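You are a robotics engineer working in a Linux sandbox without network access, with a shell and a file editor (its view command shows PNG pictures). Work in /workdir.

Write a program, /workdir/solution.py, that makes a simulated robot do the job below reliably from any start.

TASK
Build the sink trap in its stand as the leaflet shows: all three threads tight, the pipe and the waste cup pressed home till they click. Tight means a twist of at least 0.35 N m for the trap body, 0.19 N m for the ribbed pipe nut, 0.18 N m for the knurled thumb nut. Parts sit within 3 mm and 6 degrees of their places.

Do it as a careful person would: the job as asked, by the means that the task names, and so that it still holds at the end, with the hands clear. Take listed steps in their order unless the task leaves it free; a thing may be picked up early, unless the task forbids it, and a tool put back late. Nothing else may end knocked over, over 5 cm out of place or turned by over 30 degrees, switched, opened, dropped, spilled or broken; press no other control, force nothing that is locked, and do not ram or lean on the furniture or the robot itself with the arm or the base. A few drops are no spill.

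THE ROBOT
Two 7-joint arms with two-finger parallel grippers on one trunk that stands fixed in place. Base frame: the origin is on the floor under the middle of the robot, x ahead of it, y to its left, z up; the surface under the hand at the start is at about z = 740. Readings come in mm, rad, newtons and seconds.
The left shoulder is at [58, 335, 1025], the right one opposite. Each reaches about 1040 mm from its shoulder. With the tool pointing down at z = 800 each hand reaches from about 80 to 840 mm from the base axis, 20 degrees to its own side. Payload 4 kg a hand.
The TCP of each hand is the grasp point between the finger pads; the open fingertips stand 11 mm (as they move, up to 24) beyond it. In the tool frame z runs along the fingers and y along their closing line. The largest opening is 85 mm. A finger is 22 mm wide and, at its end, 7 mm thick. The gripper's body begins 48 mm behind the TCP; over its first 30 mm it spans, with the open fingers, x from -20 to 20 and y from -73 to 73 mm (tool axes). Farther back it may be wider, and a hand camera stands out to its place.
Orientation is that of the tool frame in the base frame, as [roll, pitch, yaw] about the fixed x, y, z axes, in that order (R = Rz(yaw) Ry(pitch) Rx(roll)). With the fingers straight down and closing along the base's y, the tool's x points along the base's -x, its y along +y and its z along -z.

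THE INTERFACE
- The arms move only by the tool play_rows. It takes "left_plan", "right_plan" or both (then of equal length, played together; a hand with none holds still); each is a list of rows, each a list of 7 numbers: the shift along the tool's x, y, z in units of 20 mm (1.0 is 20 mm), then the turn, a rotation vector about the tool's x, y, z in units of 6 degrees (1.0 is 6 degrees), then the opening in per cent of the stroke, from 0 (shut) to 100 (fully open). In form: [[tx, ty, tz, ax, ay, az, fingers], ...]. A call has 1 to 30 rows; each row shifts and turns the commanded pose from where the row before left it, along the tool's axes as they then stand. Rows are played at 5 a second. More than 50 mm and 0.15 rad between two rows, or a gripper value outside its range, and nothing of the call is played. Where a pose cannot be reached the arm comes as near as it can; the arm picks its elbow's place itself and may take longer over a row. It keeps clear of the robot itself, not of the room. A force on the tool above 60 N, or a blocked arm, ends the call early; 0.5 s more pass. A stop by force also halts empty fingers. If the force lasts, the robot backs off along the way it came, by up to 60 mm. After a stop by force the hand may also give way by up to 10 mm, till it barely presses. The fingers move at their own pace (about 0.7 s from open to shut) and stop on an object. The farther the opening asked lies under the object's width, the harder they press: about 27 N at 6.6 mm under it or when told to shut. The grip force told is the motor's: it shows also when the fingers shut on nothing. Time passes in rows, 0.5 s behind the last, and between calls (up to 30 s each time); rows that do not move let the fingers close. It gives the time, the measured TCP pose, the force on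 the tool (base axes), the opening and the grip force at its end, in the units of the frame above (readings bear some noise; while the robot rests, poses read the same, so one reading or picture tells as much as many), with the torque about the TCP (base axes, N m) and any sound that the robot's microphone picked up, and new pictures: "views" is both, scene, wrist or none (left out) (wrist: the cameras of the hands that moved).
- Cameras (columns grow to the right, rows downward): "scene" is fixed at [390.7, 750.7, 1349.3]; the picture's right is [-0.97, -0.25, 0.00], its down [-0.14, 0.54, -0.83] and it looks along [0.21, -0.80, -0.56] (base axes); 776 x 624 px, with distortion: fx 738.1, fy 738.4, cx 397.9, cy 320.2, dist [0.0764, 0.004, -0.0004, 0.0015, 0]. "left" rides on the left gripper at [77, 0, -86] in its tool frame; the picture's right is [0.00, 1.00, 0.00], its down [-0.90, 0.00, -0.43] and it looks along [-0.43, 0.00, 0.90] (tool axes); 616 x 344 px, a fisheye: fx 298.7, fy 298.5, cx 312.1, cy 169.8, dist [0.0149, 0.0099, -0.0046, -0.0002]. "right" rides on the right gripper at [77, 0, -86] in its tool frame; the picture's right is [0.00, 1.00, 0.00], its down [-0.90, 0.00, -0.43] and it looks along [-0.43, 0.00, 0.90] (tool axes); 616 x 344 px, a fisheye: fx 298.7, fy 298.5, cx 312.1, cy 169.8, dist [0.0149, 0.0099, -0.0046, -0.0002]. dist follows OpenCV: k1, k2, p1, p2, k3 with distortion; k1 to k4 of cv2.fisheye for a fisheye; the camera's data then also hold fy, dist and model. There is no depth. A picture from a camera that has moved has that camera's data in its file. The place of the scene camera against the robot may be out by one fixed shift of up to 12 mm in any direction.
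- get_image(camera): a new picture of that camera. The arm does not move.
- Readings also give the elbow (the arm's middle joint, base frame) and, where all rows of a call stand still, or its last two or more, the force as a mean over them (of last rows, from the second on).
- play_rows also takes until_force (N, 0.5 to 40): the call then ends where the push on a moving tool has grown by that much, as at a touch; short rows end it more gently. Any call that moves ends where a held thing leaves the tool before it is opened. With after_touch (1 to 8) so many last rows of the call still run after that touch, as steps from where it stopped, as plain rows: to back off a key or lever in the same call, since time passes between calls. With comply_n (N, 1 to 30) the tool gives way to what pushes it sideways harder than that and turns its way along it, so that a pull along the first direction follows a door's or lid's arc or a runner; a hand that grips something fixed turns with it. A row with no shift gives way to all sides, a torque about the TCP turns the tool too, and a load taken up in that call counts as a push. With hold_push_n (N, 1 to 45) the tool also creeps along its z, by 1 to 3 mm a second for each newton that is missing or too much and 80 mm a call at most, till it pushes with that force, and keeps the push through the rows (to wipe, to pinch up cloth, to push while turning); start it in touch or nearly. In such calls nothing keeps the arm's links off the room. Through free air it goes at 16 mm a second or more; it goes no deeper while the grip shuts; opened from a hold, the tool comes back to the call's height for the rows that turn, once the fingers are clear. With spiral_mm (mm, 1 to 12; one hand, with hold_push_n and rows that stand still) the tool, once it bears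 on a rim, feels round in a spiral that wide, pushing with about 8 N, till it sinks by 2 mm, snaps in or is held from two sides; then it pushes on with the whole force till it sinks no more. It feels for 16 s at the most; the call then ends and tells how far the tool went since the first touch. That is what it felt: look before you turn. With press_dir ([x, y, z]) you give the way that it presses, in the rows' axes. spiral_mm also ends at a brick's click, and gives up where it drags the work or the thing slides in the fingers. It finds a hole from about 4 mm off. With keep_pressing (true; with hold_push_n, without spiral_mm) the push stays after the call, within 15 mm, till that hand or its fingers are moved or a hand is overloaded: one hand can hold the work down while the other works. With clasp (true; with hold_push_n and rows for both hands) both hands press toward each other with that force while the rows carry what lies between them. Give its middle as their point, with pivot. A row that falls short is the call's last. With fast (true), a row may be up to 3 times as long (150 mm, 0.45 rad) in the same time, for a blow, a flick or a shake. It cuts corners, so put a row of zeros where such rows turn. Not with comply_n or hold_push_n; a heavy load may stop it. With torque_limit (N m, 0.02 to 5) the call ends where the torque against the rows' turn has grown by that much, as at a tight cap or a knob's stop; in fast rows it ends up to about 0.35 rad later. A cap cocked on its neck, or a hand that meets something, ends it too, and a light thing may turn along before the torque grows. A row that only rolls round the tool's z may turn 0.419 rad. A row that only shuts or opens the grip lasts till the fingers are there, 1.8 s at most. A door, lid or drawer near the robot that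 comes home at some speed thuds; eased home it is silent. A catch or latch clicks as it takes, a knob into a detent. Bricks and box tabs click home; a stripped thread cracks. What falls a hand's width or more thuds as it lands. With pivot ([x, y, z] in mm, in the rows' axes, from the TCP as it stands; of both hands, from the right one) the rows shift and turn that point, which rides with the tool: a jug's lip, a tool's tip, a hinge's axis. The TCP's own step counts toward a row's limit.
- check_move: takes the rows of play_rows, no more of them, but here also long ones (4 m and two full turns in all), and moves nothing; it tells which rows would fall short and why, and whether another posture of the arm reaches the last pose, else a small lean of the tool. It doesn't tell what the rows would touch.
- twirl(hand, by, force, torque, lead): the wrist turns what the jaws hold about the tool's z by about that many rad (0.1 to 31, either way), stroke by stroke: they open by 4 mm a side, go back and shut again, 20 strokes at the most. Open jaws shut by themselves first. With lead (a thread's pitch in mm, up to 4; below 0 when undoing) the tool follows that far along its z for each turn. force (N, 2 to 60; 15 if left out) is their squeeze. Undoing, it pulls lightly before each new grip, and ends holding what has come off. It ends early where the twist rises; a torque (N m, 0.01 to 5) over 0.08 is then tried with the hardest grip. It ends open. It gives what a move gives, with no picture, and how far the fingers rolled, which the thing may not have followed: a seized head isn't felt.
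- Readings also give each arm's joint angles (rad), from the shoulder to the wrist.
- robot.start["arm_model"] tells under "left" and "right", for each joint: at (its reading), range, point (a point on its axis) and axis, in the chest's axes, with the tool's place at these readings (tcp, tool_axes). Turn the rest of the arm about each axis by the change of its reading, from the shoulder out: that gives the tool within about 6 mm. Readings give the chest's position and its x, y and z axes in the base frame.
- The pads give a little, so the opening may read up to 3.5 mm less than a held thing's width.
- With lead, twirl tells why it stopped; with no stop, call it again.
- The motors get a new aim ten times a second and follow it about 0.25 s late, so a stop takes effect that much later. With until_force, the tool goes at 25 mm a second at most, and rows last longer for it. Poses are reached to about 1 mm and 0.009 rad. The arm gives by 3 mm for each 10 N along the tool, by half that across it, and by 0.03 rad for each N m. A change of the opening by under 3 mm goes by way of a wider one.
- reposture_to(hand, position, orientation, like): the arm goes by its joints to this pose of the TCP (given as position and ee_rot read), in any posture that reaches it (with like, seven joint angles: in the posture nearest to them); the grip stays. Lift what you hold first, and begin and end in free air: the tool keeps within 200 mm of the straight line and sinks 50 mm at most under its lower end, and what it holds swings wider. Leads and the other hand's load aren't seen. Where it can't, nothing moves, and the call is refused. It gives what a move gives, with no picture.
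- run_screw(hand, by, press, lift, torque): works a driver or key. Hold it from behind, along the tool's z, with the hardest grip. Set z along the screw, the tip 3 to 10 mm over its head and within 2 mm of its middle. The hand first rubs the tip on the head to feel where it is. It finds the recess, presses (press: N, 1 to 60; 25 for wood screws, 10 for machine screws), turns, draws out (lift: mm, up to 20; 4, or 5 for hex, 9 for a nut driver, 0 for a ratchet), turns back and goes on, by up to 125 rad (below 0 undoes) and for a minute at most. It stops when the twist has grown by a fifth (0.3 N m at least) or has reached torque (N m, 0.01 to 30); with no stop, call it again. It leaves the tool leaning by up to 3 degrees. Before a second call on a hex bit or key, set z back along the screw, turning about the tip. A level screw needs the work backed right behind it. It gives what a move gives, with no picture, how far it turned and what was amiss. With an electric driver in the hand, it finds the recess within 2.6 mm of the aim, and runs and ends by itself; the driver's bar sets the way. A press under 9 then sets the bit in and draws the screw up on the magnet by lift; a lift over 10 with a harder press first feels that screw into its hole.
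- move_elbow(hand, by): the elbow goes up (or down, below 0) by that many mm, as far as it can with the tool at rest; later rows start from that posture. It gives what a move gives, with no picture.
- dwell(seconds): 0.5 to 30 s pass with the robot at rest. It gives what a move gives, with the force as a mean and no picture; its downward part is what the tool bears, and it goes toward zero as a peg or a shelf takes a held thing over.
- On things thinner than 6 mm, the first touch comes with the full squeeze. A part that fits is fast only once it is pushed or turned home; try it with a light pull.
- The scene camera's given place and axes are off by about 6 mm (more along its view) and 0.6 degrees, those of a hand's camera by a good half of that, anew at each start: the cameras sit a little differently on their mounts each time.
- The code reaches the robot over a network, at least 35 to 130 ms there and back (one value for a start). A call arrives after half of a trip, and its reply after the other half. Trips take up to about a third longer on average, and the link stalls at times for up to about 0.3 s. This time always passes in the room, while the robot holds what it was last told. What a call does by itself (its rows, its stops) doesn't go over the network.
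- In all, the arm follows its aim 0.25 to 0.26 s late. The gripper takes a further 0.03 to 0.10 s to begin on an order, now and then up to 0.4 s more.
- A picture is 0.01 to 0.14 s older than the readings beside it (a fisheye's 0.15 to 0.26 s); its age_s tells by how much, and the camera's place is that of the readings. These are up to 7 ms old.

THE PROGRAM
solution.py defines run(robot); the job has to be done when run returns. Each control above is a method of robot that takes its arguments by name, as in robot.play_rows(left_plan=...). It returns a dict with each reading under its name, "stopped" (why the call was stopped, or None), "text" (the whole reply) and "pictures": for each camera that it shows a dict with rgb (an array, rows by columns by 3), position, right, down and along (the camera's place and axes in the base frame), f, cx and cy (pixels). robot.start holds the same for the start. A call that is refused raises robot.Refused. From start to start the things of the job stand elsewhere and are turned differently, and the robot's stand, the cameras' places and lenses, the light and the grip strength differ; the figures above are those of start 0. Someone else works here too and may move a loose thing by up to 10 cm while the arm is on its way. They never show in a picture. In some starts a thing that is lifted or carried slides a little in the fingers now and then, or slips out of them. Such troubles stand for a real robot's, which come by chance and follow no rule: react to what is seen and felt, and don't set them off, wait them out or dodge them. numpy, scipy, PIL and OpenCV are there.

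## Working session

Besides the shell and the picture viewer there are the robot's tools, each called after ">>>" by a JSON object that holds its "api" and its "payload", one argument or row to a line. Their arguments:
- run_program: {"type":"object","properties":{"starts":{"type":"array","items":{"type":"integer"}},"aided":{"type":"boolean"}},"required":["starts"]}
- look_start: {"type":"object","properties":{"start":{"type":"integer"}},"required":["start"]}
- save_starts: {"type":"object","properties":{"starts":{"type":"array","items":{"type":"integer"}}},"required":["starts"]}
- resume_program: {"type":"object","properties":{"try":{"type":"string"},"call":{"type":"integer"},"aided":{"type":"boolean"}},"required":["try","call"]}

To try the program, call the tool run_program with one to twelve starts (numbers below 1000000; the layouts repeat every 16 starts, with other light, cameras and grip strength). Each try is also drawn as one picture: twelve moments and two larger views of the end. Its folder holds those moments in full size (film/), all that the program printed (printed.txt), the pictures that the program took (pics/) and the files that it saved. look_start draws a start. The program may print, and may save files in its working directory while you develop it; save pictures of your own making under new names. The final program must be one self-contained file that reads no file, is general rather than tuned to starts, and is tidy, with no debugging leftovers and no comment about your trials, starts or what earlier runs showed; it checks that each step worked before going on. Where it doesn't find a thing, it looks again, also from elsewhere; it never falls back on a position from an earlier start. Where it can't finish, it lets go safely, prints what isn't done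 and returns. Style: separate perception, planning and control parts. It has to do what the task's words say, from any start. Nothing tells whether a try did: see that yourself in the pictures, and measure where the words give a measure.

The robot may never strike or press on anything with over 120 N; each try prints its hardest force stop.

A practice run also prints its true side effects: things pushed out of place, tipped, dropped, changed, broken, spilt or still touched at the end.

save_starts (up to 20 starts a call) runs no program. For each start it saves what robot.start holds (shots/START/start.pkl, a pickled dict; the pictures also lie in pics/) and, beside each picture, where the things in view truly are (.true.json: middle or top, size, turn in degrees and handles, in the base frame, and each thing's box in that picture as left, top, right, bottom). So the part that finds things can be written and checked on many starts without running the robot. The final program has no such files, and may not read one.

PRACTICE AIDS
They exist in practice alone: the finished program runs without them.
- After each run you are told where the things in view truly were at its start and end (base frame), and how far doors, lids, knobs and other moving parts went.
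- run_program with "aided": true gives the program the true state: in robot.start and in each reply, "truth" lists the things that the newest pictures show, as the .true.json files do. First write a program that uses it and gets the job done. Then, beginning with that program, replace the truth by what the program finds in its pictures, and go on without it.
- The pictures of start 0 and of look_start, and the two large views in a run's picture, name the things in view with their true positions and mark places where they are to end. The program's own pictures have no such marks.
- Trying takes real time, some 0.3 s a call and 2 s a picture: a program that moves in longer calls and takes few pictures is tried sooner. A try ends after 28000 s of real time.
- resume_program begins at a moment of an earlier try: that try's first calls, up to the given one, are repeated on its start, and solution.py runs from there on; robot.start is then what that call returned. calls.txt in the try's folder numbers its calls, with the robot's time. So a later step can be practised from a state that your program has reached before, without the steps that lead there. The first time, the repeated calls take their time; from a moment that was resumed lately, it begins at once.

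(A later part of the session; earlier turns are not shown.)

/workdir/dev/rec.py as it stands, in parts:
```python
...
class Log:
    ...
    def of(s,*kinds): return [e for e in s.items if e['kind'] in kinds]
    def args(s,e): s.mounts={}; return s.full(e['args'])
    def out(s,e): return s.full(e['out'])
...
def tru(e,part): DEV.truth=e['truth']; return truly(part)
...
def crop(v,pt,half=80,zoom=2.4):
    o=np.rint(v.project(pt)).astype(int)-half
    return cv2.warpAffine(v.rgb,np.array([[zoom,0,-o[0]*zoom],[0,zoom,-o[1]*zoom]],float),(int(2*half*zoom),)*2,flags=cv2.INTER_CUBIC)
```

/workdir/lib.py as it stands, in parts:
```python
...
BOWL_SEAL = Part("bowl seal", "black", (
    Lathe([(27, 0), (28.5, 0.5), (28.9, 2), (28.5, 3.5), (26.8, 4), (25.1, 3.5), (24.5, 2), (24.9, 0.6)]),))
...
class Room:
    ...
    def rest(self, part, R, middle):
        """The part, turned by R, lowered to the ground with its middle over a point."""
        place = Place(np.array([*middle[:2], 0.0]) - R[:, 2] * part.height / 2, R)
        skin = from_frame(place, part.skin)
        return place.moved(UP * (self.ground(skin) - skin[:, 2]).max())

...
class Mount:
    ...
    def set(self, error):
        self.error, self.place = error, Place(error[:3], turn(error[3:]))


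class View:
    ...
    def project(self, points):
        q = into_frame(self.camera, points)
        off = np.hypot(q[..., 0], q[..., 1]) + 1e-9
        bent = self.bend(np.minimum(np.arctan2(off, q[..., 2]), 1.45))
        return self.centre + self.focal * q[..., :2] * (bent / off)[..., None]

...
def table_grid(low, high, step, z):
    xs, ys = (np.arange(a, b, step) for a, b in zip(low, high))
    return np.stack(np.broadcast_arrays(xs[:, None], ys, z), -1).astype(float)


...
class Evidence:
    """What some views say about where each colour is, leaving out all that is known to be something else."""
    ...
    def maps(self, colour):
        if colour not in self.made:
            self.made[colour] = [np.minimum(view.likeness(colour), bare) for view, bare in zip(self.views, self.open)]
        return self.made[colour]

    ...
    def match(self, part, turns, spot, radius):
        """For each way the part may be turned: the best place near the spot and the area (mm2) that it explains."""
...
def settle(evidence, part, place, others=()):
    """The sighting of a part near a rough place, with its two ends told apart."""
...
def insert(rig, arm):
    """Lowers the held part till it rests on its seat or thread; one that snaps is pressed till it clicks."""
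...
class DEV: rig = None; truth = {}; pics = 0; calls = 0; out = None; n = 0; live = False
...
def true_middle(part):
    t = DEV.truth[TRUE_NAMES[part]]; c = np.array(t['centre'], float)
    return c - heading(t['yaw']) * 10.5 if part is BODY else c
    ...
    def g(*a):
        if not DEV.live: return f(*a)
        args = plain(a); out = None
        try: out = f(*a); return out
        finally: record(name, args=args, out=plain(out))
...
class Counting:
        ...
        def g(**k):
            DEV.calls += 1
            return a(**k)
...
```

```bash
cd /workdir; sed -n 321,620p src/i_job*; cat dev/hooks.py dev/x_drop.py dev/rec.py dev/ed.py dev/tr.sh
```

```text
    trace("  tamp", part.name, arm.pose.p[2] - reach - part.highest(place), rig.read(arm, "force"), arm.opening)  #dev
    rig.move(arm, over.backed(20))
    report("tamped", part, GOES_ON[part])  #dev


def centre_seal(rig, arm, seal, line):
    """Closes the fingers to the seal's width round the trap's axis, which eases the seal off the rim."""
    world, widths = rig.world, 2 * seal.radius + np.array([16, 12, 8, 4, -0.5])
    tips = world.rim(seal) - SEALS[seal].centred_at - 4
    low = closing_along(arm, [*world.places[seal].p[:2], tips + finger_reach(widths[0])], line)
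    rise, arm.asked = world.top() + 12 - tips, widths[0]
    rig.travel({arm: low.backed(rise + 15)})
    reach_in(rig, arm, low, rise)
    rig.close_in_stages(arm, widths, rise=4)
    trace("  closed", arm.opening, rig.read(arm, "force"), rig.read(arm, "finger_force"))  #dev
    let_go(rig, arm, widths[0], back=rise + 15)
    report("centred", seal, GOES_ON[seal])  #dev


def look_at_seal(rig, arm, seal):
    """Where the seal lies on the trap. One that is not there is taken off the list of what is built."""
    world, pose = rig.world, inspecting_pose(rig.world, arm)
    for yaw in (0, 60, -60):
        view, = rig.look_from({arm: arm.drawn_in(pose.turned(yaw, world.places[seal].p))})
        place = find_seal(view, seal, world.seat(seal), world.rim(seal), world.others(seal))
        if place:
            return place
    world.take_off(seal)
    raise Trouble(f"the {seal.name} is not on the trap")


def bed_seal(rig, arm, seal):
    """Works the seal down till it is seen lying on its seat. One that hangs on the rim has to be laid anew."""
    world = rig.world
    for tries, aslant in enumerate((0, 0, 0, 45, -45, 90, 0)):
        place = look_at_seal(rig, arm, seal)
        off = seal.middle(place) - seal.middle(world.seat(seal))
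        if np.linalg.norm(off[:2]) < (3 if seal is PIPE_SEAL else 2.2) and off[2] < 2 and place.tilt < 3.5:
            return
        if place.tilt > 24:
            world.take_off(seal, place)
            raise Trouble(f"the {seal.name} hangs on the rim")
        line = bearing(off + place.axis * seal.radius) + aslant
        if seal is not PIPE_SEAL:
            centre_seal(rig, arm, seal, line)
        if seal is PIPE_SEAL or tries:
            tamp(rig, arm, seal, line, SEALS[seal].tamping)
    raise Trouble(f"the {seal.name} does not lie flat")


def check_thumb_nut(rig, arm):
    """Looks whether the thumb nut has stayed on its stud. If not, it is a loose part again."""
    world, pose, views = rig.world, inspecting_pose(rig.world, arm), []
    for yaw, enough in ((0, 0.6), (60, 0.58), (-60, 0.52)):
        views += rig.look_from({arm: arm.drawn_in(pose.turned(yaw, world.places[FLANGE].p))})
        standing, toppled = find_thumb_nut(views, world.places[THUMB_NUT], world.places[FLANGE])
        trace("  thumb nut", "e %.2f" % standing.edges, toppled.place, "e %.2f" % toppled.edges, truly(THUMB_NUT))  #dev
        if standing.edges > max(enough, toppled.edges):
            return
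    world.take_off(THUMB_NUT, toppled.place if toppled.edges > 0.48 else None)
    raise Trouble("the thumb nut has fallen off its stud")


def put_on(rig, part):
    world = rig.world
    if STAND not in world.built:
        set_up_stand(rig)
    arm = next((arm for arm in world.arms if arm.part is part), None)
    if part not in world.built:
        arm = arm or fetch(rig, part)
        (lay_seal if part.is_seal else insert)(rig, arm)
    if part.is_seal:
        bed_seal(rig, arm or world.right, part)
    if part is THUMB_NUT:
        check_thumb_nut(rig, arm or world.right)
    if rig.heard("pop") and PIPE in world.built:
        press_tower(rig, arm)
    report("put on", part, GOES_ON[part])  #dev


# ---------------------------------------------------------------- the job: threads

def hold_tower(rig, part):
    """The left hand takes hold of the bowl or the cup from the side, so that it cannot turn."""
    world, arm = rig.world, rig.world.left
    pose = holding_pose(Place(np.array([*world.places[part].p[:2], world.places[STAND].p[2]]), world.site.R), part)
    go_home(rig, *world.arms)
    rig.fingers(arm, 85)
    rig.reposture(arm, arm.level)
    rig.travel({arm: pose.backed(80).at_height(max(pose.p[2] + 10, 900))})
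    rig.travel({arm: pose.backed(80)})
    trace("  holder", rig.read(arm, "joint angles"), rig.read(arm, "elbow"))  #dev
    rig.move(arm, pose.backed(50))
    reach_in(rig, arm, pose, 50)
    rig.fingers(arm, 0)
    trace("  holding", arm.opening, rig.read(arm, "force"))  #dev
    if abs(arm.opening - GRIPS[part].width) > 3.5:
        raise Trouble(f"the {part.name} is not held well")


def release_tower(rig):
    arm = rig.world.left
    let_go(rig, arm, 85, back=80)
    rig.travel({arm: arm.pose.at_height(max(arm.pose.p[2], 900))})
    go_home(rig, arm)


def grip_built(rig, arm, part, grip, yaw):
    """Grips a part of the trap from above."""
    world = rig.world
    pose = Pose(world.places[part].at(grip.height - grip.depth + finger_reach(grip.width)), yaw)
    rise = world.top() + 12 + finger_reach(grip.width) - pose.p[2]
    arm.asked = grip.width + 16
    rig.travel({arm: pose.backed(rise)})
    reach_in(rig, arm, pose, rise)
    shut_on(rig, arm, grip)


def grip_barrel(rig, arm):
    """Grips the body's barrel to both sides of its outlet."""
    world = rig.world
    look_at_tower(rig, arm, inspecting_pose(world, arm), BODY)
    first = arm.above(world.places[BODY].p, FIRST_TWIST).yaw
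    grip_built(rig, arm, BODY, BARREL, first - (first - world.places[BODY].yaw) % 180)


def leave_tower(rig, arm):
    """Lets go of the trap and rises clear of it."""
    let_go(rig, arm, arm.opening + 16, back=rig.world.top() + 45 - arm.pose.p[2])


def shut_on(rig, arm, grip):
    rig.fingers(arm, 0)
    trace("  shut", arm.opening, rig.read(arm, "finger_force"), rig.read(arm, "force"), rig.read(arm, "moment"), rig.sounds)  #dev
    if abs(arm.opening - grip.width) > 3.5:
        raise Trouble("the part to be turned is not between the fingers")


def wind_back(rig, arm, part):
    """Opens, turns back to the start of a stroke and grips again."""
    start = arm.above([*rig.world.places[part].p[:2], arm.pose.p[2]], FIRST_TWIST)
    rig.fingers(arm, GRIPS[part].width + 13)
    rig.roll(arm, arm.pose.yaw - start.yaw, pace=22)
    rig.align(arm, start, within=0.6)
    shut_on(rig, arm, GRIPS[part])


def stroke(rig, arm, part, angle, pace, limit):
    """One clockwise stroke with a light push. Returns whether the twist reached the limit."""
    world, thread = rig.world, THREADS[part]
    angle = min(angle, rig.turning_room(arm))
    height = arm.pose.p[2]  #dev
    turned, stiff = rig.roll(arm, angle, pace, hold_push_n=3, torque_limit=limit)
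    place = world.places[part].turned(turn(-UP * turned), world.places[part].p)
    world.places[part] = place.moved(UP * max(-thread.pitch * turned / 360, world.seat(part).p[2] - place.p[2]))
    trace("  stroke %.0f/%.0f" % (turned, angle), stiff, "dz %.1f" % (arm.pose.p[2] - height), rig.read(arm, "force"), rig.read(arm, "moment"), arm.opening, rig.sounds, truly(part))  #dev
    return stiff


def run_down(rig, arm, part):
    """Spins the part down its thread, to just short of where it stiffens."""
    world, thread, stiff, stalls = rig.world, THREADS[part], False, 0
    grip_built(rig, arm, part, GRIPS[part], arm.above(world.places[part].p, FIRST_TWIST).yaw)
    while world.turning_left(part) > thread.ramp + 35 and stalls < 2:
        if stiff or rig.turning_room(arm) < 30:
            wind_back(rig, arm, part)
        stiff = stroke(rig, arm, part, world.turning_left(part) - thread.ramp - 25, 12, 0.7 * thread.tight)
        stalls += stiff


def twist_home(rig, arm, part):
    """Turns the part slowly, each time with a fresh grip, till the twist reaches its limit. Returns whether it did."""
    for _ in range(8):
        if part is BODY:
            leave_tower(rig, arm)
            grip_barrel(rig, arm)
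        else:
            wind_back(rig, arm, part)
        if stroke(rig, arm, part, 90, 3, THREADS[part].limit):
            return True
    return False


def tighten(rig, part):
    """The left hand holds the trap while the right one screws the part down till it is tight."""
    world, arm = rig.world, rig.world.right
    hold_tower(rig, CUP if part is THUMB_NUT else BOWL)
    look_at_tower(rig, arm, inspecting_pose(world, arm), PIPE if part is PIPE_NUT else part)
    run_down(rig, arm, part)
    tight = twist_home(rig, arm, part)
    leave_tower(rig, arm)
    release_tower(rig)
    trace("  turning left %.0f" % world.turning_left(part))  #dev
    if not tight:
        raise Trouble(f"the {part.name} does not come tight")
    if world.turning_left(part) > 270:
        raise Trouble(f"the {part.name} binds before it is down")
    world.places[part] = replace(world.places[part], p=world.seat(part).p)
    if rig.heard("pop") and PIPE in world.built:
        press_tower(rig, arm)


def aim_outlet(rig):
    """Turns the trap in its stand till the outlet lies along it, as the leaflet shows."""
    world, arm = rig.world, rig.world.right
    for _ in range(4):
        pose = outlet_pose(world, arm)
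        view = look_at_tower(rig, arm, pose, BODY)
        stand = find_upright(view, STAND, world.places[STAND], world.others(STAND)) or world.places[STAND]
        world.places[STAND] = replace(world.places[STAND], R=stand.R)
        error = wrap(world.places[BODY].yaw - stand.yaw, 180)
        trace("outlet off by %.1f" % error, truly(BODY), truly(STAND))  #dev
        if abs(error) < 2.5:
            return
        top = world.built[-1]
        grip_built(rig, arm, top, GRIPS[top], arm.above(stand.p, 180 - error / 2).yaw)
        turned, _ = rig.roll(arm, error, pace=6)
        leave_tower(rig, arm)
        world.places[BODY] = world.places[BODY].turned(turn(-UP * turned), world.places[BODY].p)
    raise Trouble("the outlet does not stay along the stand")


def press_tower(rig, arm=None):
    """Presses on top of the trap, which takes the snaps home and tells its height."""
    world, arm = rig.world, arm or rig.world.right
    part = [part for part in world.built if part in PRESSING_OPENINGS][-1]
    for _ in range(3):
        rig.heard("pop")
        look_at_tower(rig, arm, inspecting_pose(world, arm), part)
        arm.asked = PRESSING_OPENINGS[part]
        top = replace(arm.pose, p=np.array([*world.places[part].p[:2], world.top() + finger_reach(arm.asked)]))
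        rig.travel({arm: top.backed(14)})
        rig.align(arm, top.backed(14))
        rig.feel(arm, top.backed(-14), force=9, step=1)
        gap = arm.pose.p[2] - top.p[2]
        trace("pressed %.1f" % gap, rig.read(arm, "force"), rig.sounds)  #dev
        rig.move(arm, top.backed(30))
        arm.asked = 85.0
        if gap < 3 and not rig.heard("pop"):
            return
    raise Trouble("the snaps do not stay home")


# ---------------------------------------------------------------- the job

def steps():
    """The leaflet's steps: what each is to achieve, the function that does it, and its arguments."""
    yield "find the parts", take_stock, ()
    yield "set up the stand", set_up_stand, ()
    for part in PARTS[1:]:
        yield f"put on the {part.name}", put_on, (part,)
        if part in THREADS:
            yield f"tighten the {part.name}", tighten, (part,)
        if part in (BODY, THUMB_NUT):
            yield "turn the outlet along the stand", aim_outlet, ()
    yield "press the snaps home", press_tower, ()


def recover(rig):
    """Frees hands that grip the trap and takes the empty ones clear, so that a step can be tried again."""
    world = rig.world
    rig.wait(2)
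    for arm in (world.right, world.left):
        if arm.part is None:
            with suppress(Trouble, rig.robot.Refused):
                let_go(rig, arm, arm.opening + 16, back=70 if effort(arm.pose, arm.home) > 15 else 0)
                go_home(rig, arm)


def attempt(rig, aim, step, arguments):
    """Tries a step a few times. Returns whether it worked."""
    for _ in range(7):
        try:
            trace("==", aim)  #dev
            step(rig, *arguments)
            return True
        except (Trouble, rig.robot.Refused) as trouble:
            print(f"While trying to {aim}: {trouble}.")
            recover(rig)
    return False


def stand_clear(rig):
    empty_hands(rig)
    go_home(rig, *rig.world.arms)


def run(robot):
    rig, todo = Rig(robot, World()), list(steps())
    while todo and attempt(rig, *todo[0]):
        todo.pop(0)
    attempt(rig, "take the hands clear", stand_clear, ())
    print("Not done: " + "; ".join(aim for aim, _, _ in todo) if todo else "The trap is built.")


# ======== development hooks
import pickle, os, time, traceback, copyreg
np.set_printoptions(precision=1, suppress=True, linewidth=250)
TRUE_NAMES = {STAND: 'trap stand', BOWL: 'trap bowl', BOWL_SEAL: 'bowl seal', BODY: 'trap body', PIPE: 'inlet pipe', PIPE_SEAL: 'pipe seal',
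              PIPE_NUT: 'ribbed pipe nut', CUP: 'waste cup', GASKET: 'sink gasket', FLANGE: 'steel waste flange', THUMB_NUT: 'knurled thumb nut'}
class DEV: rig = None; truth = {}; pics = 0; calls = 0; out = None; n = 0; live = False
Pose.__repr__ = lambda s: 'P(%s y%.0f l%s)' % (s.p, s.yaw, np.array(s.lean).round())
Place.__repr__ = lambda s: 'L(%s t%.1f y%.0f)' % (s.p, s.tilt, s.yaw)
Sighting.__repr__ = lambda s: '%s a%.0f s%.2f e%.2f' % (s.place, s.area, s.share, s.edges)
def trace(*a):
    if DEV.live: print('%4.0f #%d' % (DEV.rig.reply['time'] if DEV.rig else 0, DEV.calls), *a, file=DEV.out, flush=True)
    elif os.environ.get('TRACE'): print(*a)
def truly(part):
    t = DEV.truth.get(TRUE_NAMES[part])
    return '' if not t else 'T(%.0f %.0f z%.0f-%.0f t%d y%.0f)' % (*true_middle(part)[:2], *t['foot_top_z'], t['tilt'], t['yaw'])
def true_middle(part):
    t = DEV.truth[TRUE_NAMES[part]]; c = np.array(t['centre'], float)
    return c - heading(t['yaw']) * 10.5 if part is BODY else c
def report(tag, *parts):
    w = DEV.rig.world
    for part in parts:
        pl = w.places.get(part) or next((carried_by(a.pose, a.hold) for a in w.arms if a.part is part), None)
        err = part.middle(pl) - true_middle(part) if pl and TRUE_NAMES[part] in DEV.truth else ''
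        trace('  >', tag, part.name, pl, 'err', err, truly(part))
def part_named(n): return next(p for p in (*PARTS, DRYING_BOARD) if p.name == n)
def plain(x):
    if isinstance(x, Part): return ('part', x.name)
    if isinstance(x, View): return ('view', x.number, x.mount.error, plain(Place(x.tool.p, x.tool.R)), x.opening, x.camera_name)
    if isinstance(x, Fit): return [plain(x.place), x.edges]
    if isinstance(x, Place): return ('place', x.p, x.R)
    if isinstance(x, Pose): return ('pose', x.p, x.yaw, x.lean)
    if isinstance(x, Room): return ('room', x.middle, plain(x.leaflet), plain(x.stand))
    if isinstance(x, (list, tuple)): return [plain(y) for y in x]
    if isinstance(x, dict): return [[plain(k), plain(v)] for k, v in x.items()]
    if isinstance(x, Arm): return ('arm', x.name, plain(x.pose), x.opening, x.asked, plain(x.part), plain(x.hold))
    if isinstance(x, World): return ('world', plain(x.arms), plain(x.room), plain(x.places), plain(x.built), plain(x.site))
    if callable(x) or isinstance(x, Grasp): return None
    return x
def record(kind, **k):
    with open('log.pkl', 'ab') as f: pickle.dump(dict(kind=kind, call=DEV.calls, truth=dict(DEV.truth), **k), f)
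def logged(name):
    f = globals()[name]
    def g(*a):
        if not DEV.live: return f(*a)
        args = plain(a); out = None
        try: out = f(*a); return out
        finally: record(name, args=args, out=plain(out))
    globals()[name] = g
for name in [n for n in globals() if n.startswith(('find_', 'plan_site', 'plan_direct', 'plan_moving', 'fit_mount')) and n not in ('find_alike', 'find_leaflet', 'find_tower')]: logged(name)
_note, _look, _run = Rig.note, Rig.look, run
def note(s, reply):
    DEV.rig = s
    for t in reply.get('truth') or []: DEV.truth[t['name']] = t
    ex = [l[:200] for l in reply['text'].split('\n') if not l.startswith(('left_', 'right_', 'chest', 'time')) and 'joints allow' not in l and 'was asked' not in l and 'amount asked' not in l and l != 'taken']
    r = _note(s, reply)
    if ex and DEV.calls: trace('  !', ex)
    return r
def look(s, arm):
    v = _look(s, arm); v.number = DEV.pics; v.camera_name = arm.name; DEV.pics += 1
    record('picture', number=v.number, png=cv2.imencode('.png', v.rgb)[1], data=dict(position=v.given.p, right=v.given.R[:, 0], down=v.given.R[:, 1], along=v.given.R[:, 2], f=v.focal[0], fy=v.focal[1], cx=v.centre[0], cy=v.centre[1], dist=v.dist))
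    return v
class Counting:
    def __init__(s, r): s.r = r
    def __getattr__(s, n):
        a = getattr(s.r, n)
        if n in ('start', 'Refused'): return a
        def g(**k):
            DEV.calls += 1
            return a(**k)
        return g
def run(robot):
    DEV.live = True; DEV.out = open('trace.txt', 'w')
    import builtins; say = builtins.print
    globals()['print'] = lambda *a, **k: (say(*a, **k), None if 'file' in k else trace('PRINT', *a))
    try: _run(Counting(robot))
    except Exception:
        trace(traceback.format_exc()); say(traceback.format_exc()[-600:]); record('crash', args=plain([DEV.rig.world]))
    import resource; say('time', DEV.rig.reply['time'], 'cpu', round(time.process_time()), 'calls', DEV.calls, 'pics', DEV.pics, 'MB', resource.getrusage(0).ru_maxrss // 1000)
Rig.note, Rig.look = note, look

def drop(rig, part, rnd):
    w = rig.world; arm = fetch(rig, part); p0 = arm.pose.p
    for _ in range(50):
        spot = w.site.p + (p0 - w.site.p) * rnd.uniform(0.35, 1.0) + rnd.normal(size=3) * 30; spot[2] = rnd.uniform(880, 980)
        goal = Pose(spot, arm.above(spot).yaw, tuple(heading(rnd.uniform(0, 360))[:2] * rnd.choice([10, 35, 50])))
        if arm.reaches(goal, 25) and w.clearance(arm, goal, 85, now=True) > 25 and min(np.linalg.norm((o.middle(q) - spot)[:2]) - o.span for o, q in w.others()) > 35: break
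    else: goal = arm.pose.moved(UP * 100)
    rig.travel({arm: goal}); arm.part = None; trace('DROP', part.name, goal)
    rig.fingers(arm, 85); rig.wait(2); go_home(rig, arm)
def regain(rig, part):
    w = rig.world; arm = next((a for a in w.arms if a.part is part), None) or fetch(rig, part)
    rig.move(arm, arm.pose, still=2); rig.wait(1); report('REGAINED', part); set_down(rig, arm)
    print('ok', part.name, end='; ')
def _run(robot):
    rig = Rig(robot, World()); rnd = np.random.default_rng(int(abs(robot.start['left_position'][0]) * 10))
    attempt(rig, 'stock', take_stock, ()); attempt(rig, 'stand', set_up_stand, ())
    parts = [BOWL, BODY, PIPE, PIPE_NUT, CUP, FLANGE, THUMB_NUT, [BOWL_SEAL, PIPE_SEAL, GASKET][rnd.integers(3)]]
    for k in rnd.permutation(8):
        if rig.reply['time'] > 1150: break
        empty_hands(rig)
        if attempt(rig, 'drop ' + parts[k].name, drop, (parts[k], rnd)):
            if not attempt(rig, 'regain ' + parts[k].name, regain, (parts[k],)): print('LOST', parts[k].name)
def attempt(rig, aim, step, arguments):
    for _ in range(3):
        try:
            trace("==", aim); step(rig, *arguments); return True
        except (Trouble, rig.robot.Refused) as trouble:
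            print(f"{aim}: {trouble}.")
            recover(rig)
            if 'nowhere' in str(trouble): return False
    return False
World.seat = lambda s, part: Place(s.places[STAND].p + UP * SEATS[part])
import sys,pickle; sys.path[:0]=['/workdir','/workdir/dev']
import lib; from lib import *
from data import overlay,mont
np.set_printoptions(precision=1,suppress=True,linewidth=220)
class Log:
    def __init__(s,run):
        s.run=run; s.items=[]; s.pics={}
        with open(f'/workdir/runs/{run}/log.pkl','rb') as f:
            while True:
                try: e=pickle.load(f)
                except EOFError: break
                if e['kind']=='picture': s.pics[e['number']]=e
                else: s.items.append(e)
    def of(s,*kinds): return [e for e in s.items if e['kind'] in kinds]
    def args(s,e): s.mounts={}; return s.full(e['args'])
    def out(s,e): return s.full(e['out'])
    def full(s,x):
        if isinstance(x,tuple):
            k=x[0]
            if k=='part': return part_named(x[1])
            if k=='place': return Place(x[1],x[2])
            if k=='pose': return Pose(*x[1:])
            if k=='room': return Room(x[1],*map(s.full,x[2:]))
            if k=='view':
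                p=s.pics[x[1]]; m=s.mounts.setdefault(x[5],Mount()); m.set(x[2]); v=View(dict(p['data'],rgb=cv2.imdecode(p['png'],1)),m,s.full(x[3]),x[4]); v.number=x[1]; v.camera_name=x[5]; return v
            if k=='world':
                w=World(); w.room=s.full(x[2]); w.places=dict(map(tuple,s.full(x[3]))); w.built=s.full(x[4]); w.site=s.full(x[5])
                for a,d in zip(w.arms,x[1]): a.pose,a.opening,a.asked,a.part,a.hold=s.full(d[2]),d[3],d[4],s.full(d[5]),s.full(d[6])
                return w
        if isinstance(x,list): return [s.full(y) for y in x]
        return x
def label(im,t):
    im=np.ascontiguousarray(im); cv2.putText(im,t,(3,14),0,.45,(0,0,0),3); cv2.putText(im,t,(3,14),0,.45,(255,255,0),1); return im
def tru(e,part): DEV.truth=e['truth']; return truly(part)
def terr(e,part,place): DEV.truth=e['truth']; return part.middle(place)-true_middle(part)
def crop(v,pt,half=80,zoom=2.4):
    o=np.rint(v.project(pt)).astype(int)-half
    return cv2.warpAffine(v.rgb,np.array([[zoom,0,-o[0]*zoom],[0,zoom,-o[1]*zoom]],float),(int(2*half*zoom),)*2,flags=cv2.INTER_CUBIC)
def sub(path,a,b,n=1):
    path='/workdir/src/'+{'a':'a_head','c':'c_geom','d':'d_parts','e':'e_view','f':'f_find','g':'g_plan','h':'h_control','i':'i_job'}[path]+'.py' if len(path)==1 else path
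    s=open(path).read(); assert a in s,(path,a); open(path,'w').write(s.replace(a,b) if n==0 else s.replace(a,b,n))
def func(path,name,new):
    """replace a top-level function (or method, by indent of new) by new text"""
    import re
    path='/workdir/src/'+{'a':'a_head','c':'c_geom','d':'d_parts','e':'e_view','f':'f_find','g':'g_plan','h':'h_control','i':'i_job'}[path]+'.py'
    L=open(path).read().split('\n'); ks=[k for k,l in enumerate(L) if re.match(r'\s*(def|class) %s[(:]'%name,l)]; assert len(ks)==1,(name,ks)
    k=ks[0]; ind=len(L[k])-len(L[k].lstrip()); j=k+1
    while j<len(L) and (not L[j].strip() or len(L[j])-len(L[j].lstrip())>ind): j+=1
    while not L[j-1].strip(): j-=1
    if not new:
        while j<len(L) and not L[j].strip(): j+=1
    L[k:j]=new.strip('\n').split('\n') if new else []
    open(path,'w').write('\n'.join(L))
# tr.sh run from to [pattern]
awk -v a=${2:-0} -v b=${3:-99999} '($1+0>=a && $1+0<=b) || $1 !~ /^[0-9]+$/' /workdir/runs/$1/trace.txt | grep -v "'taken'" | grep -vE "> (put on|lined up|tamped|released) (stand|bowl L|trap body L.*z8[12].-88|inlet pipe L.*z8[56].-9[34]|waste cup L.*z92.-9[67])" | grep -E "${4:-.}" | sed -E 's/([0-9]\.[0-9])[0-9]{3,}/\1/g; s/  +/ /g; s/\[ /[/g; s/ \]/]/g' | cut -c1-${W:-190}
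```

```bash
cd /workdir; ls runs | grep 053; cat > w/t1.py <<'E'
import sys; sys.path.insert(0,'/workdir/dev')
from rec import *
import glob
for s in (86,87,88):
    run=[g for g in glob.glob('/workdir/runs/053*') if g.endswith('%d'%s)][0].split('/')[-1]
    L=Log(run)
    for e in L.of('find_parts'):
        a=L.args(e)
        if BOWL_SEAL in a[2]: print(s,e['call'],len(a[0]),[p.name for p in a[2]],[(p.name) for p,_ in L.out(e) or []], tru(e,BOWL_SEAL))
E
python3 w/t1.py
```

```text
053_start80
053_start81
053_start82
053_start83
053_start84
053_start86
053_start87
053_start88
053_start90
053_start92
053_start93
053_start95
86 15 8 ['stand', 'bowl', 'bowl seal', 'trap body', 'inlet pipe', 'pipe seal', 'pipe nut', 'waste cup', 'sink gasket', 'waste flange', 'thumb nut'] ['bowl', 'trap body', 'inlet pipe', 'pipe nut', 'waste cup', 'waste flange', 'thumb nut', 'stand', 'sink gasket', 'pipe seal', 'bowl seal'] T(705 120 z754-758 t0 y-90)
86 353 8 ['bowl seal'] [] T(541 65 z747-751 t0 y-106)
86 373 10 ['bowl seal'] [] T(541 65 z747-751 t0 y-106)
86 373 10 ['bowl', 'bowl seal', 'trap body', 'inlet pipe', 'pipe seal', 'pipe nut', 'waste cup', 'sink gasket', 'waste flange', 'thumb nut'] ['bowl', 'trap body', 'inlet pipe', 'pipe nut', 'waste cup', 'waste flange', 'thumb nut', 'sink gasket', 'pipe seal'] T(541 65 z747-751 t0 y-106)
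87 15 8 ['stand', 'bowl', 'bowl seal', 'trap body', 'inlet pipe', 'pipe seal', 'pipe nut', 'waste cup', 'sink gasket', 'waste flange', 'thumb nut'] ['bowl', 'trap body', 'inlet pipe', 'pipe nut', 'waste cup', 'waste flange', 'thumb nut', 'stand', 'sink gasket', 'pipe seal', 'bowl seal'] T(705 120 z754-758 t0 y-90)
87 347 8 ['bowl seal'] [] T(582 105 z747-751 t0 y-113)
87 366 10 ['bowl seal'] [] T(582 105 z747-751 t0 y-113)
87 366 10 ['bowl', 'bowl seal', 'trap body', 'inlet pipe', 'pipe seal', 'pipe nut', 'waste cup', 'sink gasket', 'waste flange', 'thumb nut'] ['bowl', 'trap body', 'inlet pipe', 'pipe nut', 'waste cup', 'waste flange', 'thumb nut', 'sink gasket', 'pipe seal'] T(582 105 z747-751 t0 y-113)
87 805 10 ['bowl', 'bowl seal', 'trap body', 'inlet pipe', 'pipe seal', 'pipe nut', 'waste cup', 'sink gasket', 'waste flange', 'thumb nut'] ['bowl', 'trap body', 'inlet pipe', 'pipe nut', 'waste cup', 'waste flange', 'sink gasket', 'pipe seal'] T(582 105 z747-751 t0 y-113)
88 15 8 ['stand', 'bowl', 'bowl seal', 'trap body', 'inlet pipe', 'pipe seal', 'pipe nut', 'waste cup', 'sink gasket', 'waste flange', 'thumb nut'] ['bowl', 'trap body', 'inlet pipe', 'pipe nut', 'waste cup', 'waste flange', 'thumb nut', 'stand', 'sink gasket', 'pipe seal'] T(705 170 z754-758 t0 y-90)
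88 37 8 ['bowl seal'] ['bowl seal'] T(705 170 z754-758 t0 y-90)
88 700 8 ['bowl seal'] [] T(738 74 z747-751 t180 y124)
88 720 10 ['bowl seal'] [] T(738 74 z747-751 t180 y124)
88 720 10 ['bowl', 'bowl seal', 'trap body', 'inlet pipe', 'pipe seal', 'pipe nut', 'waste cup', 'sink gasket', 'waste flange', 'thumb nut'] ['bowl', 'trap body', 'inlet pipe', 'pipe nut', 'waste cup', 'waste flange', 'thumb nut', 'sink gasket'] T(738 74 z747-751 t180 y124)
```

```bash
cd /workdir; cat > w/t2.py <<'E'
import sys; sys.path.insert(0,'/workdir/dev')
from rec import *
ims=[]
for s,call in ((86,353),(87,347),(88,700),(88,15)):
    L=Log('053_start%d'%s)
    e=[e for e in L.of('find_parts') if e['call']==call][0]
    views,room,parts,known=L.args(e)
    DEV.truth=e['truth']; c=true_middle(BOWL_SEAL)
    if call==15: known=L.out(e)
    ev=Evidence(views,room,known)
    grid=table_grid(room.middle + room.TABLE[0], room.middle + room.TABLE[1], 4.0, 0)
    heat=ev.heat('black',grid)
    near=np.linalg.norm(grid[...,:2]-c[:2],axis=-1)<40
    print(s,'heat near',heat[near].max(),'overall',heat.max(), grid[np.unravel_index(heat.argmax(),heat.shape)])
    print(ev.match(BOWL_SEAL,[np.eye(3)],c,10), settle(ev,BOWL_SEAL,room.rest(BOWL_SEAL,np.eye(3),c)))
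    row=[];row2=[]
    for v,m in zip(views,ev.maps('black')):
        p=v.project(c)
        if (p>0).all() and (p<v.size).all():
            row.append(crop(v,c,40,2.5))
            o=np.rint(p).astype(int)-40
            row2.append(cv2.warpAffine(np.dstack([((m+1)*127).astype(np.uint8)]*3),np.array([[2.5,0,-o[0]*2.5],[0,2.5,-o[1]*2.5]],float),(200,200)))
    pad=lambda r:np.hstack((r+[np.zeros((200,200,3),np.uint8)]*7)[:7])
    ims+= [pad(row),pad(row2)]
cv2.imwrite('w/t2.png',np.vstack(ims)[...,::-1])
E
python3 w/t2.py
```

```text
86 heat near 0.4834616 overall 0.72429216 [792.5  87.    0. ]
[(np.float64(1625.4057232867945), L([541.  67. 747.] t0.0 y0))] L([540.9  66.7 746.3] t0.4 y-0) a1661 s0.36 e0.78
87 heat near 0.3900117 overall 0.6788891 [ 812.2 -280.1    0. ]
[(np.float64(1132.9765459230268), L([582. 103. 747.] t0.0 y0))] L([582.7 103.  746.3] t0.1 y0) a1120 s0.24 e0.86
88 heat near -0.6093319 overall 0.7136549 [327.9 138.    0. ]
[(np.float64(-1833.0793693325254), L([738.  72. 747.] t0.0 y0))] L([739.1  71.8 745.8] t1.1 y-0) a-1853 s-0.37 e0.85
88 heat near 0.6444602 overall 0.7856462 [491.8 229.8   0. ]
[(np.float64(1148.6255552713217), L([705. 168. 754.] t0.0 y0))] L([705.2 168.2 754.8] t0.6 y-0) a1331 s0.28 e0.72
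```

View /workdir/w/t2.png

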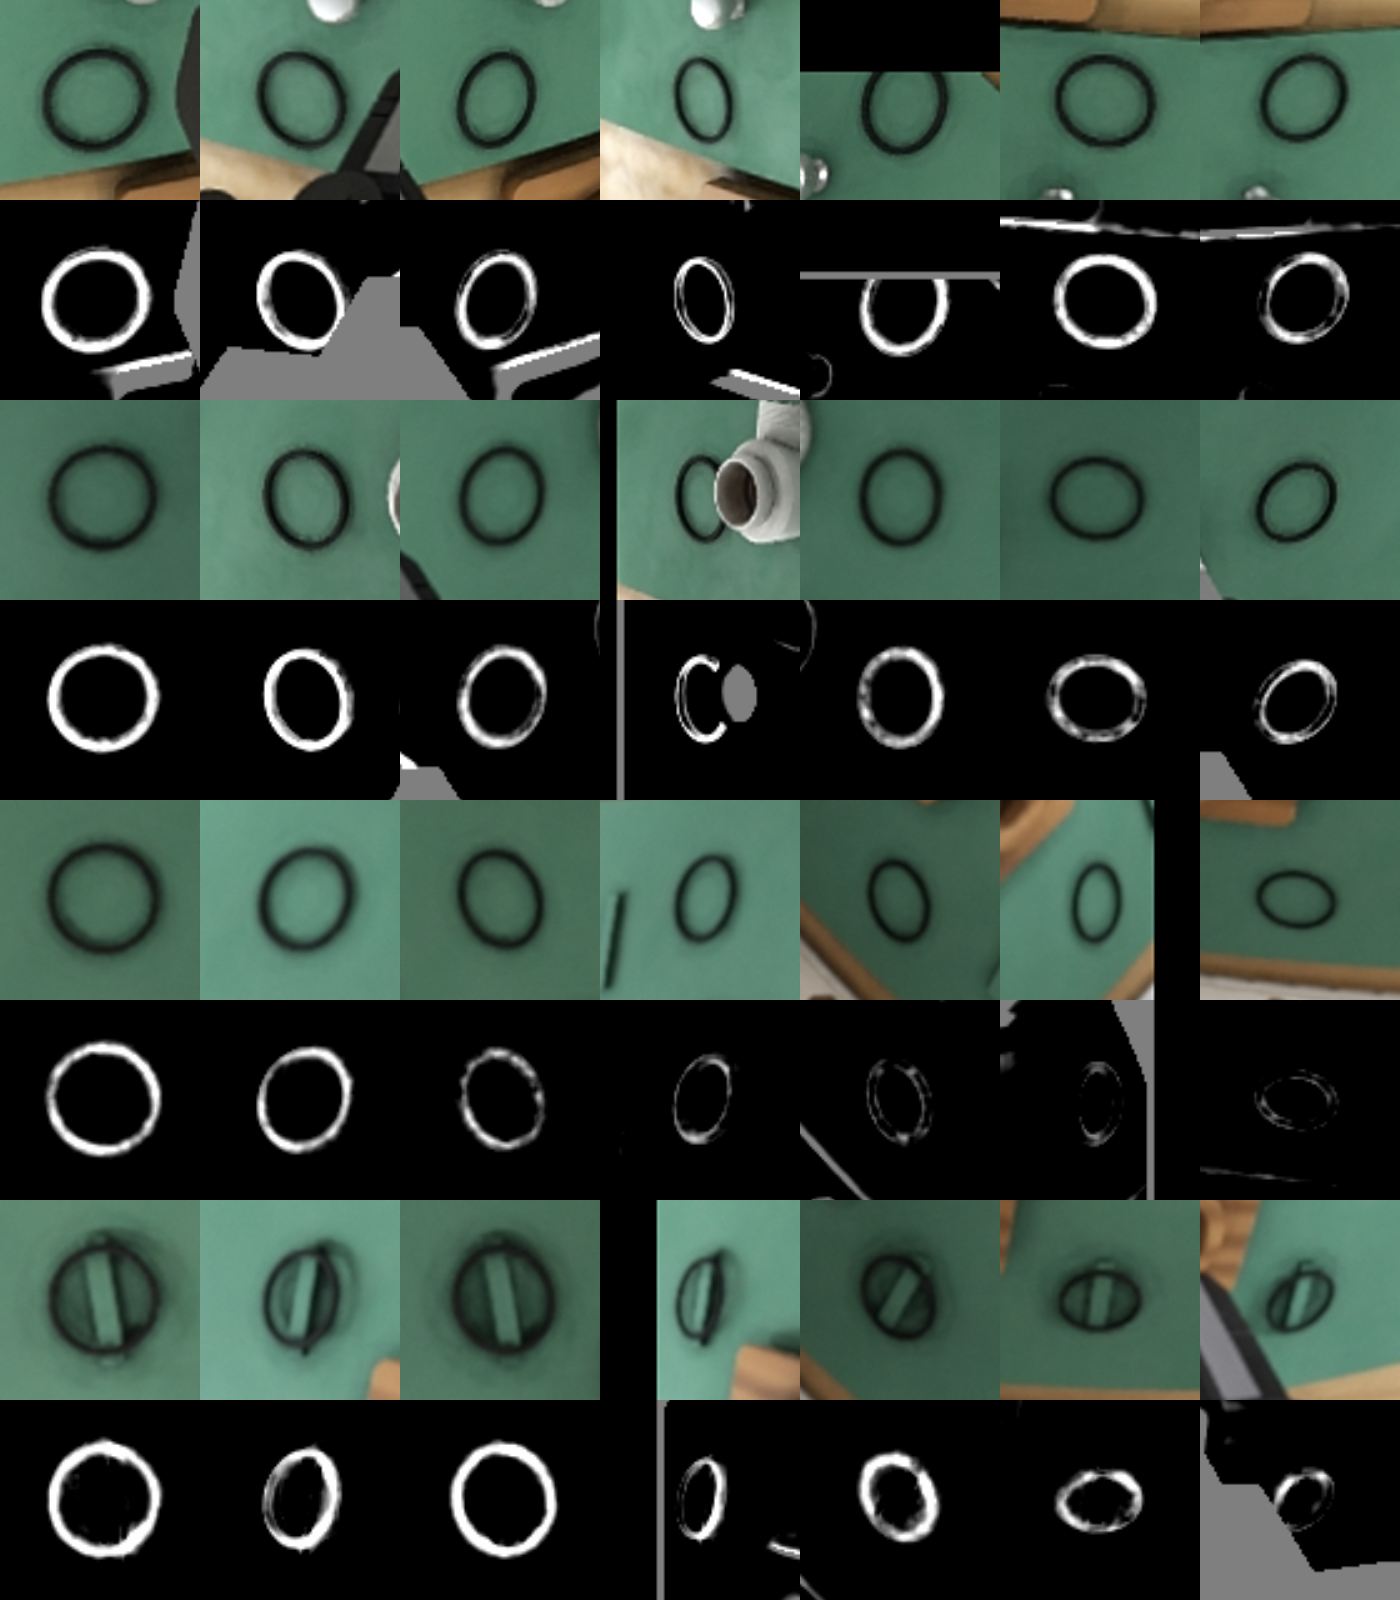

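```bash
cd /workdir; cat > w/t3.py <<'E'
import sys; sys.path.insert(0,'/workdir/dev')
from rec import *
import glob,pickle
cases=[]
for g in sorted(glob.glob('/workdir/runs/05[3]*')+glob.glob('/workdir/runs/04[0-9]*')):
    run=g.split('/')[-1]
    if not os.path.exists(g+'/log.pkl'): continue
    try: L=Log(run)
    except Exception as ex: print(run,ex); continue
    for e in L.of('find_parts'):
        try: a=L.args(e)
        except Exception: continue
        if any(p.is_seal for p in a[2]):
            cases.append((run,e['call'],[p.name for p in a[2] if p.is_seal],[p.name for p,_ in L.out(e) or [] if p.is_seal], bool(e['truth'])))
import collections
print(len(cases)); print(collections.Counter(c[0][:3] for c in cases))
for c in cases:
    if set(c[2])!=set(c[3]) or c[1]>20: print(c)
pickle.dump(cases,open('w/sealcases.pkl','wb'))
E
python3 w/t3.py
```

```text
66
Counter({'053': 38, '047': 16, '048': 12})
('047_start81', 214, ['bowl seal', 'pipe seal', 'sink gasket'], ['sink gasket', 'pipe seal'], True)
('047_start81', 623, ['pipe seal'], ['pipe seal'], True)
('047_start84', 94, ['bowl seal', 'pipe seal', 'sink gasket'], ['sink gasket', 'pipe seal', 'bowl seal'], True)
('047_start85', 253, ['bowl seal', 'pipe seal', 'sink gasket'], ['sink gasket', 'pipe seal', 'bowl seal'], True)
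('047_start85', 311, ['bowl seal', 'pipe seal', 'sink gasket'], ['sink gasket', 'pipe seal', 'bowl seal'], True)
('047_start92', 96, ['bowl seal', 'pipe seal', 'sink gasket'], ['sink gasket', 'pipe seal', 'bowl seal'], True)
('047_start95', 114, ['bowl seal', 'pipe seal', 'sink gasket'], ['sink gasket', 'pipe seal', 'bowl seal'], True)
('047_start95', 160, ['bowl seal', 'pipe seal', 'sink gasket'], ['sink gasket', 'pipe seal', 'bowl seal'], True)
('053_start81', 613, ['pipe seal'], ['pipe seal'], True)
('053_start82', 111, ['bowl seal', 'pipe seal', 'sink gasket'], ['sink gasket', 'pipe seal', 'bowl seal'], True)
('053_start82', 373, ['sink gasket'], ['sink gasket'], True)
('053_start83', 562, ['pipe seal'], ['pipe seal'], True)
('053_start84', 593, ['sink gasket'], ['sink gasket'], True)
('053_start86', 353, ['bowl seal'], [], True)
('053_start86', 373, ['bowl seal'], [], True)
('053_start86', 373, ['bowl seal', 'pipe seal', 'sink gasket'], ['sink gasket', 'pipe seal'], True)
('053_start87', 347, ['bowl seal'], [], True)
('053_start87', 366, ['bowl seal'], [], True)
('053_start87', 366, ['bowl seal', 'pipe seal', 'sink gasket'], ['sink gasket', 'pipe seal'], True)
('053_start87', 805, ['bowl seal', 'pipe seal', 'sink gasket'], ['sink gasket', 'pipe seal'], True)
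('053_start88', 15, ['bowl seal', 'pipe seal', 'sink gasket'], ['sink gasket', 'pipe seal'], True)
('053_start88', 37, ['bowl seal'], ['bowl seal'], True)
('053_start88', 700, ['bowl seal'], [], True)
('053_start88', 720, ['bowl seal'], [], True)
('053_start88', 720, ['bowl seal', 'pipe seal', 'sink gasket'], ['sink gasket'], True)
('053_start90', 509, ['pipe seal'], [], True)
('053_start90', 539, ['pipe seal'], [], True)
('053_start90', 539, ['bowl seal', 'pipe seal', 'sink gasket'], ['sink gasket', 'bowl seal'], True)
('053_start92', 105, ['bowl seal', 'pipe seal', 'sink gasket'], ['sink gasket', 'pipe seal', 'bowl seal'], True)
('053_start92', 175, ['bowl seal', 'pipe seal', 'sink gasket'], ['sink gasket', 'pipe seal', 'bowl seal'], True)
('053_start92', 212, ['bowl seal', 'pipe seal', 'sink gasket'], ['sink gasket', 'pipe seal', 'bowl seal'], True)
('053_start92', 321, ['bowl seal', 'pipe seal', 'sink gasket'], ['sink gasket', 'pipe seal', 'bowl seal'], True)
('053_start93', 74, ['sink gasket'], ['sink gasket'], True)
('053_start93', 595, ['bowl seal', 'pipe seal', 'sink gasket'], ['sink gasket', 'pipe seal'], True)
('053_start95', 607, ['bowl seal'], ['bowl seal'], True)
```

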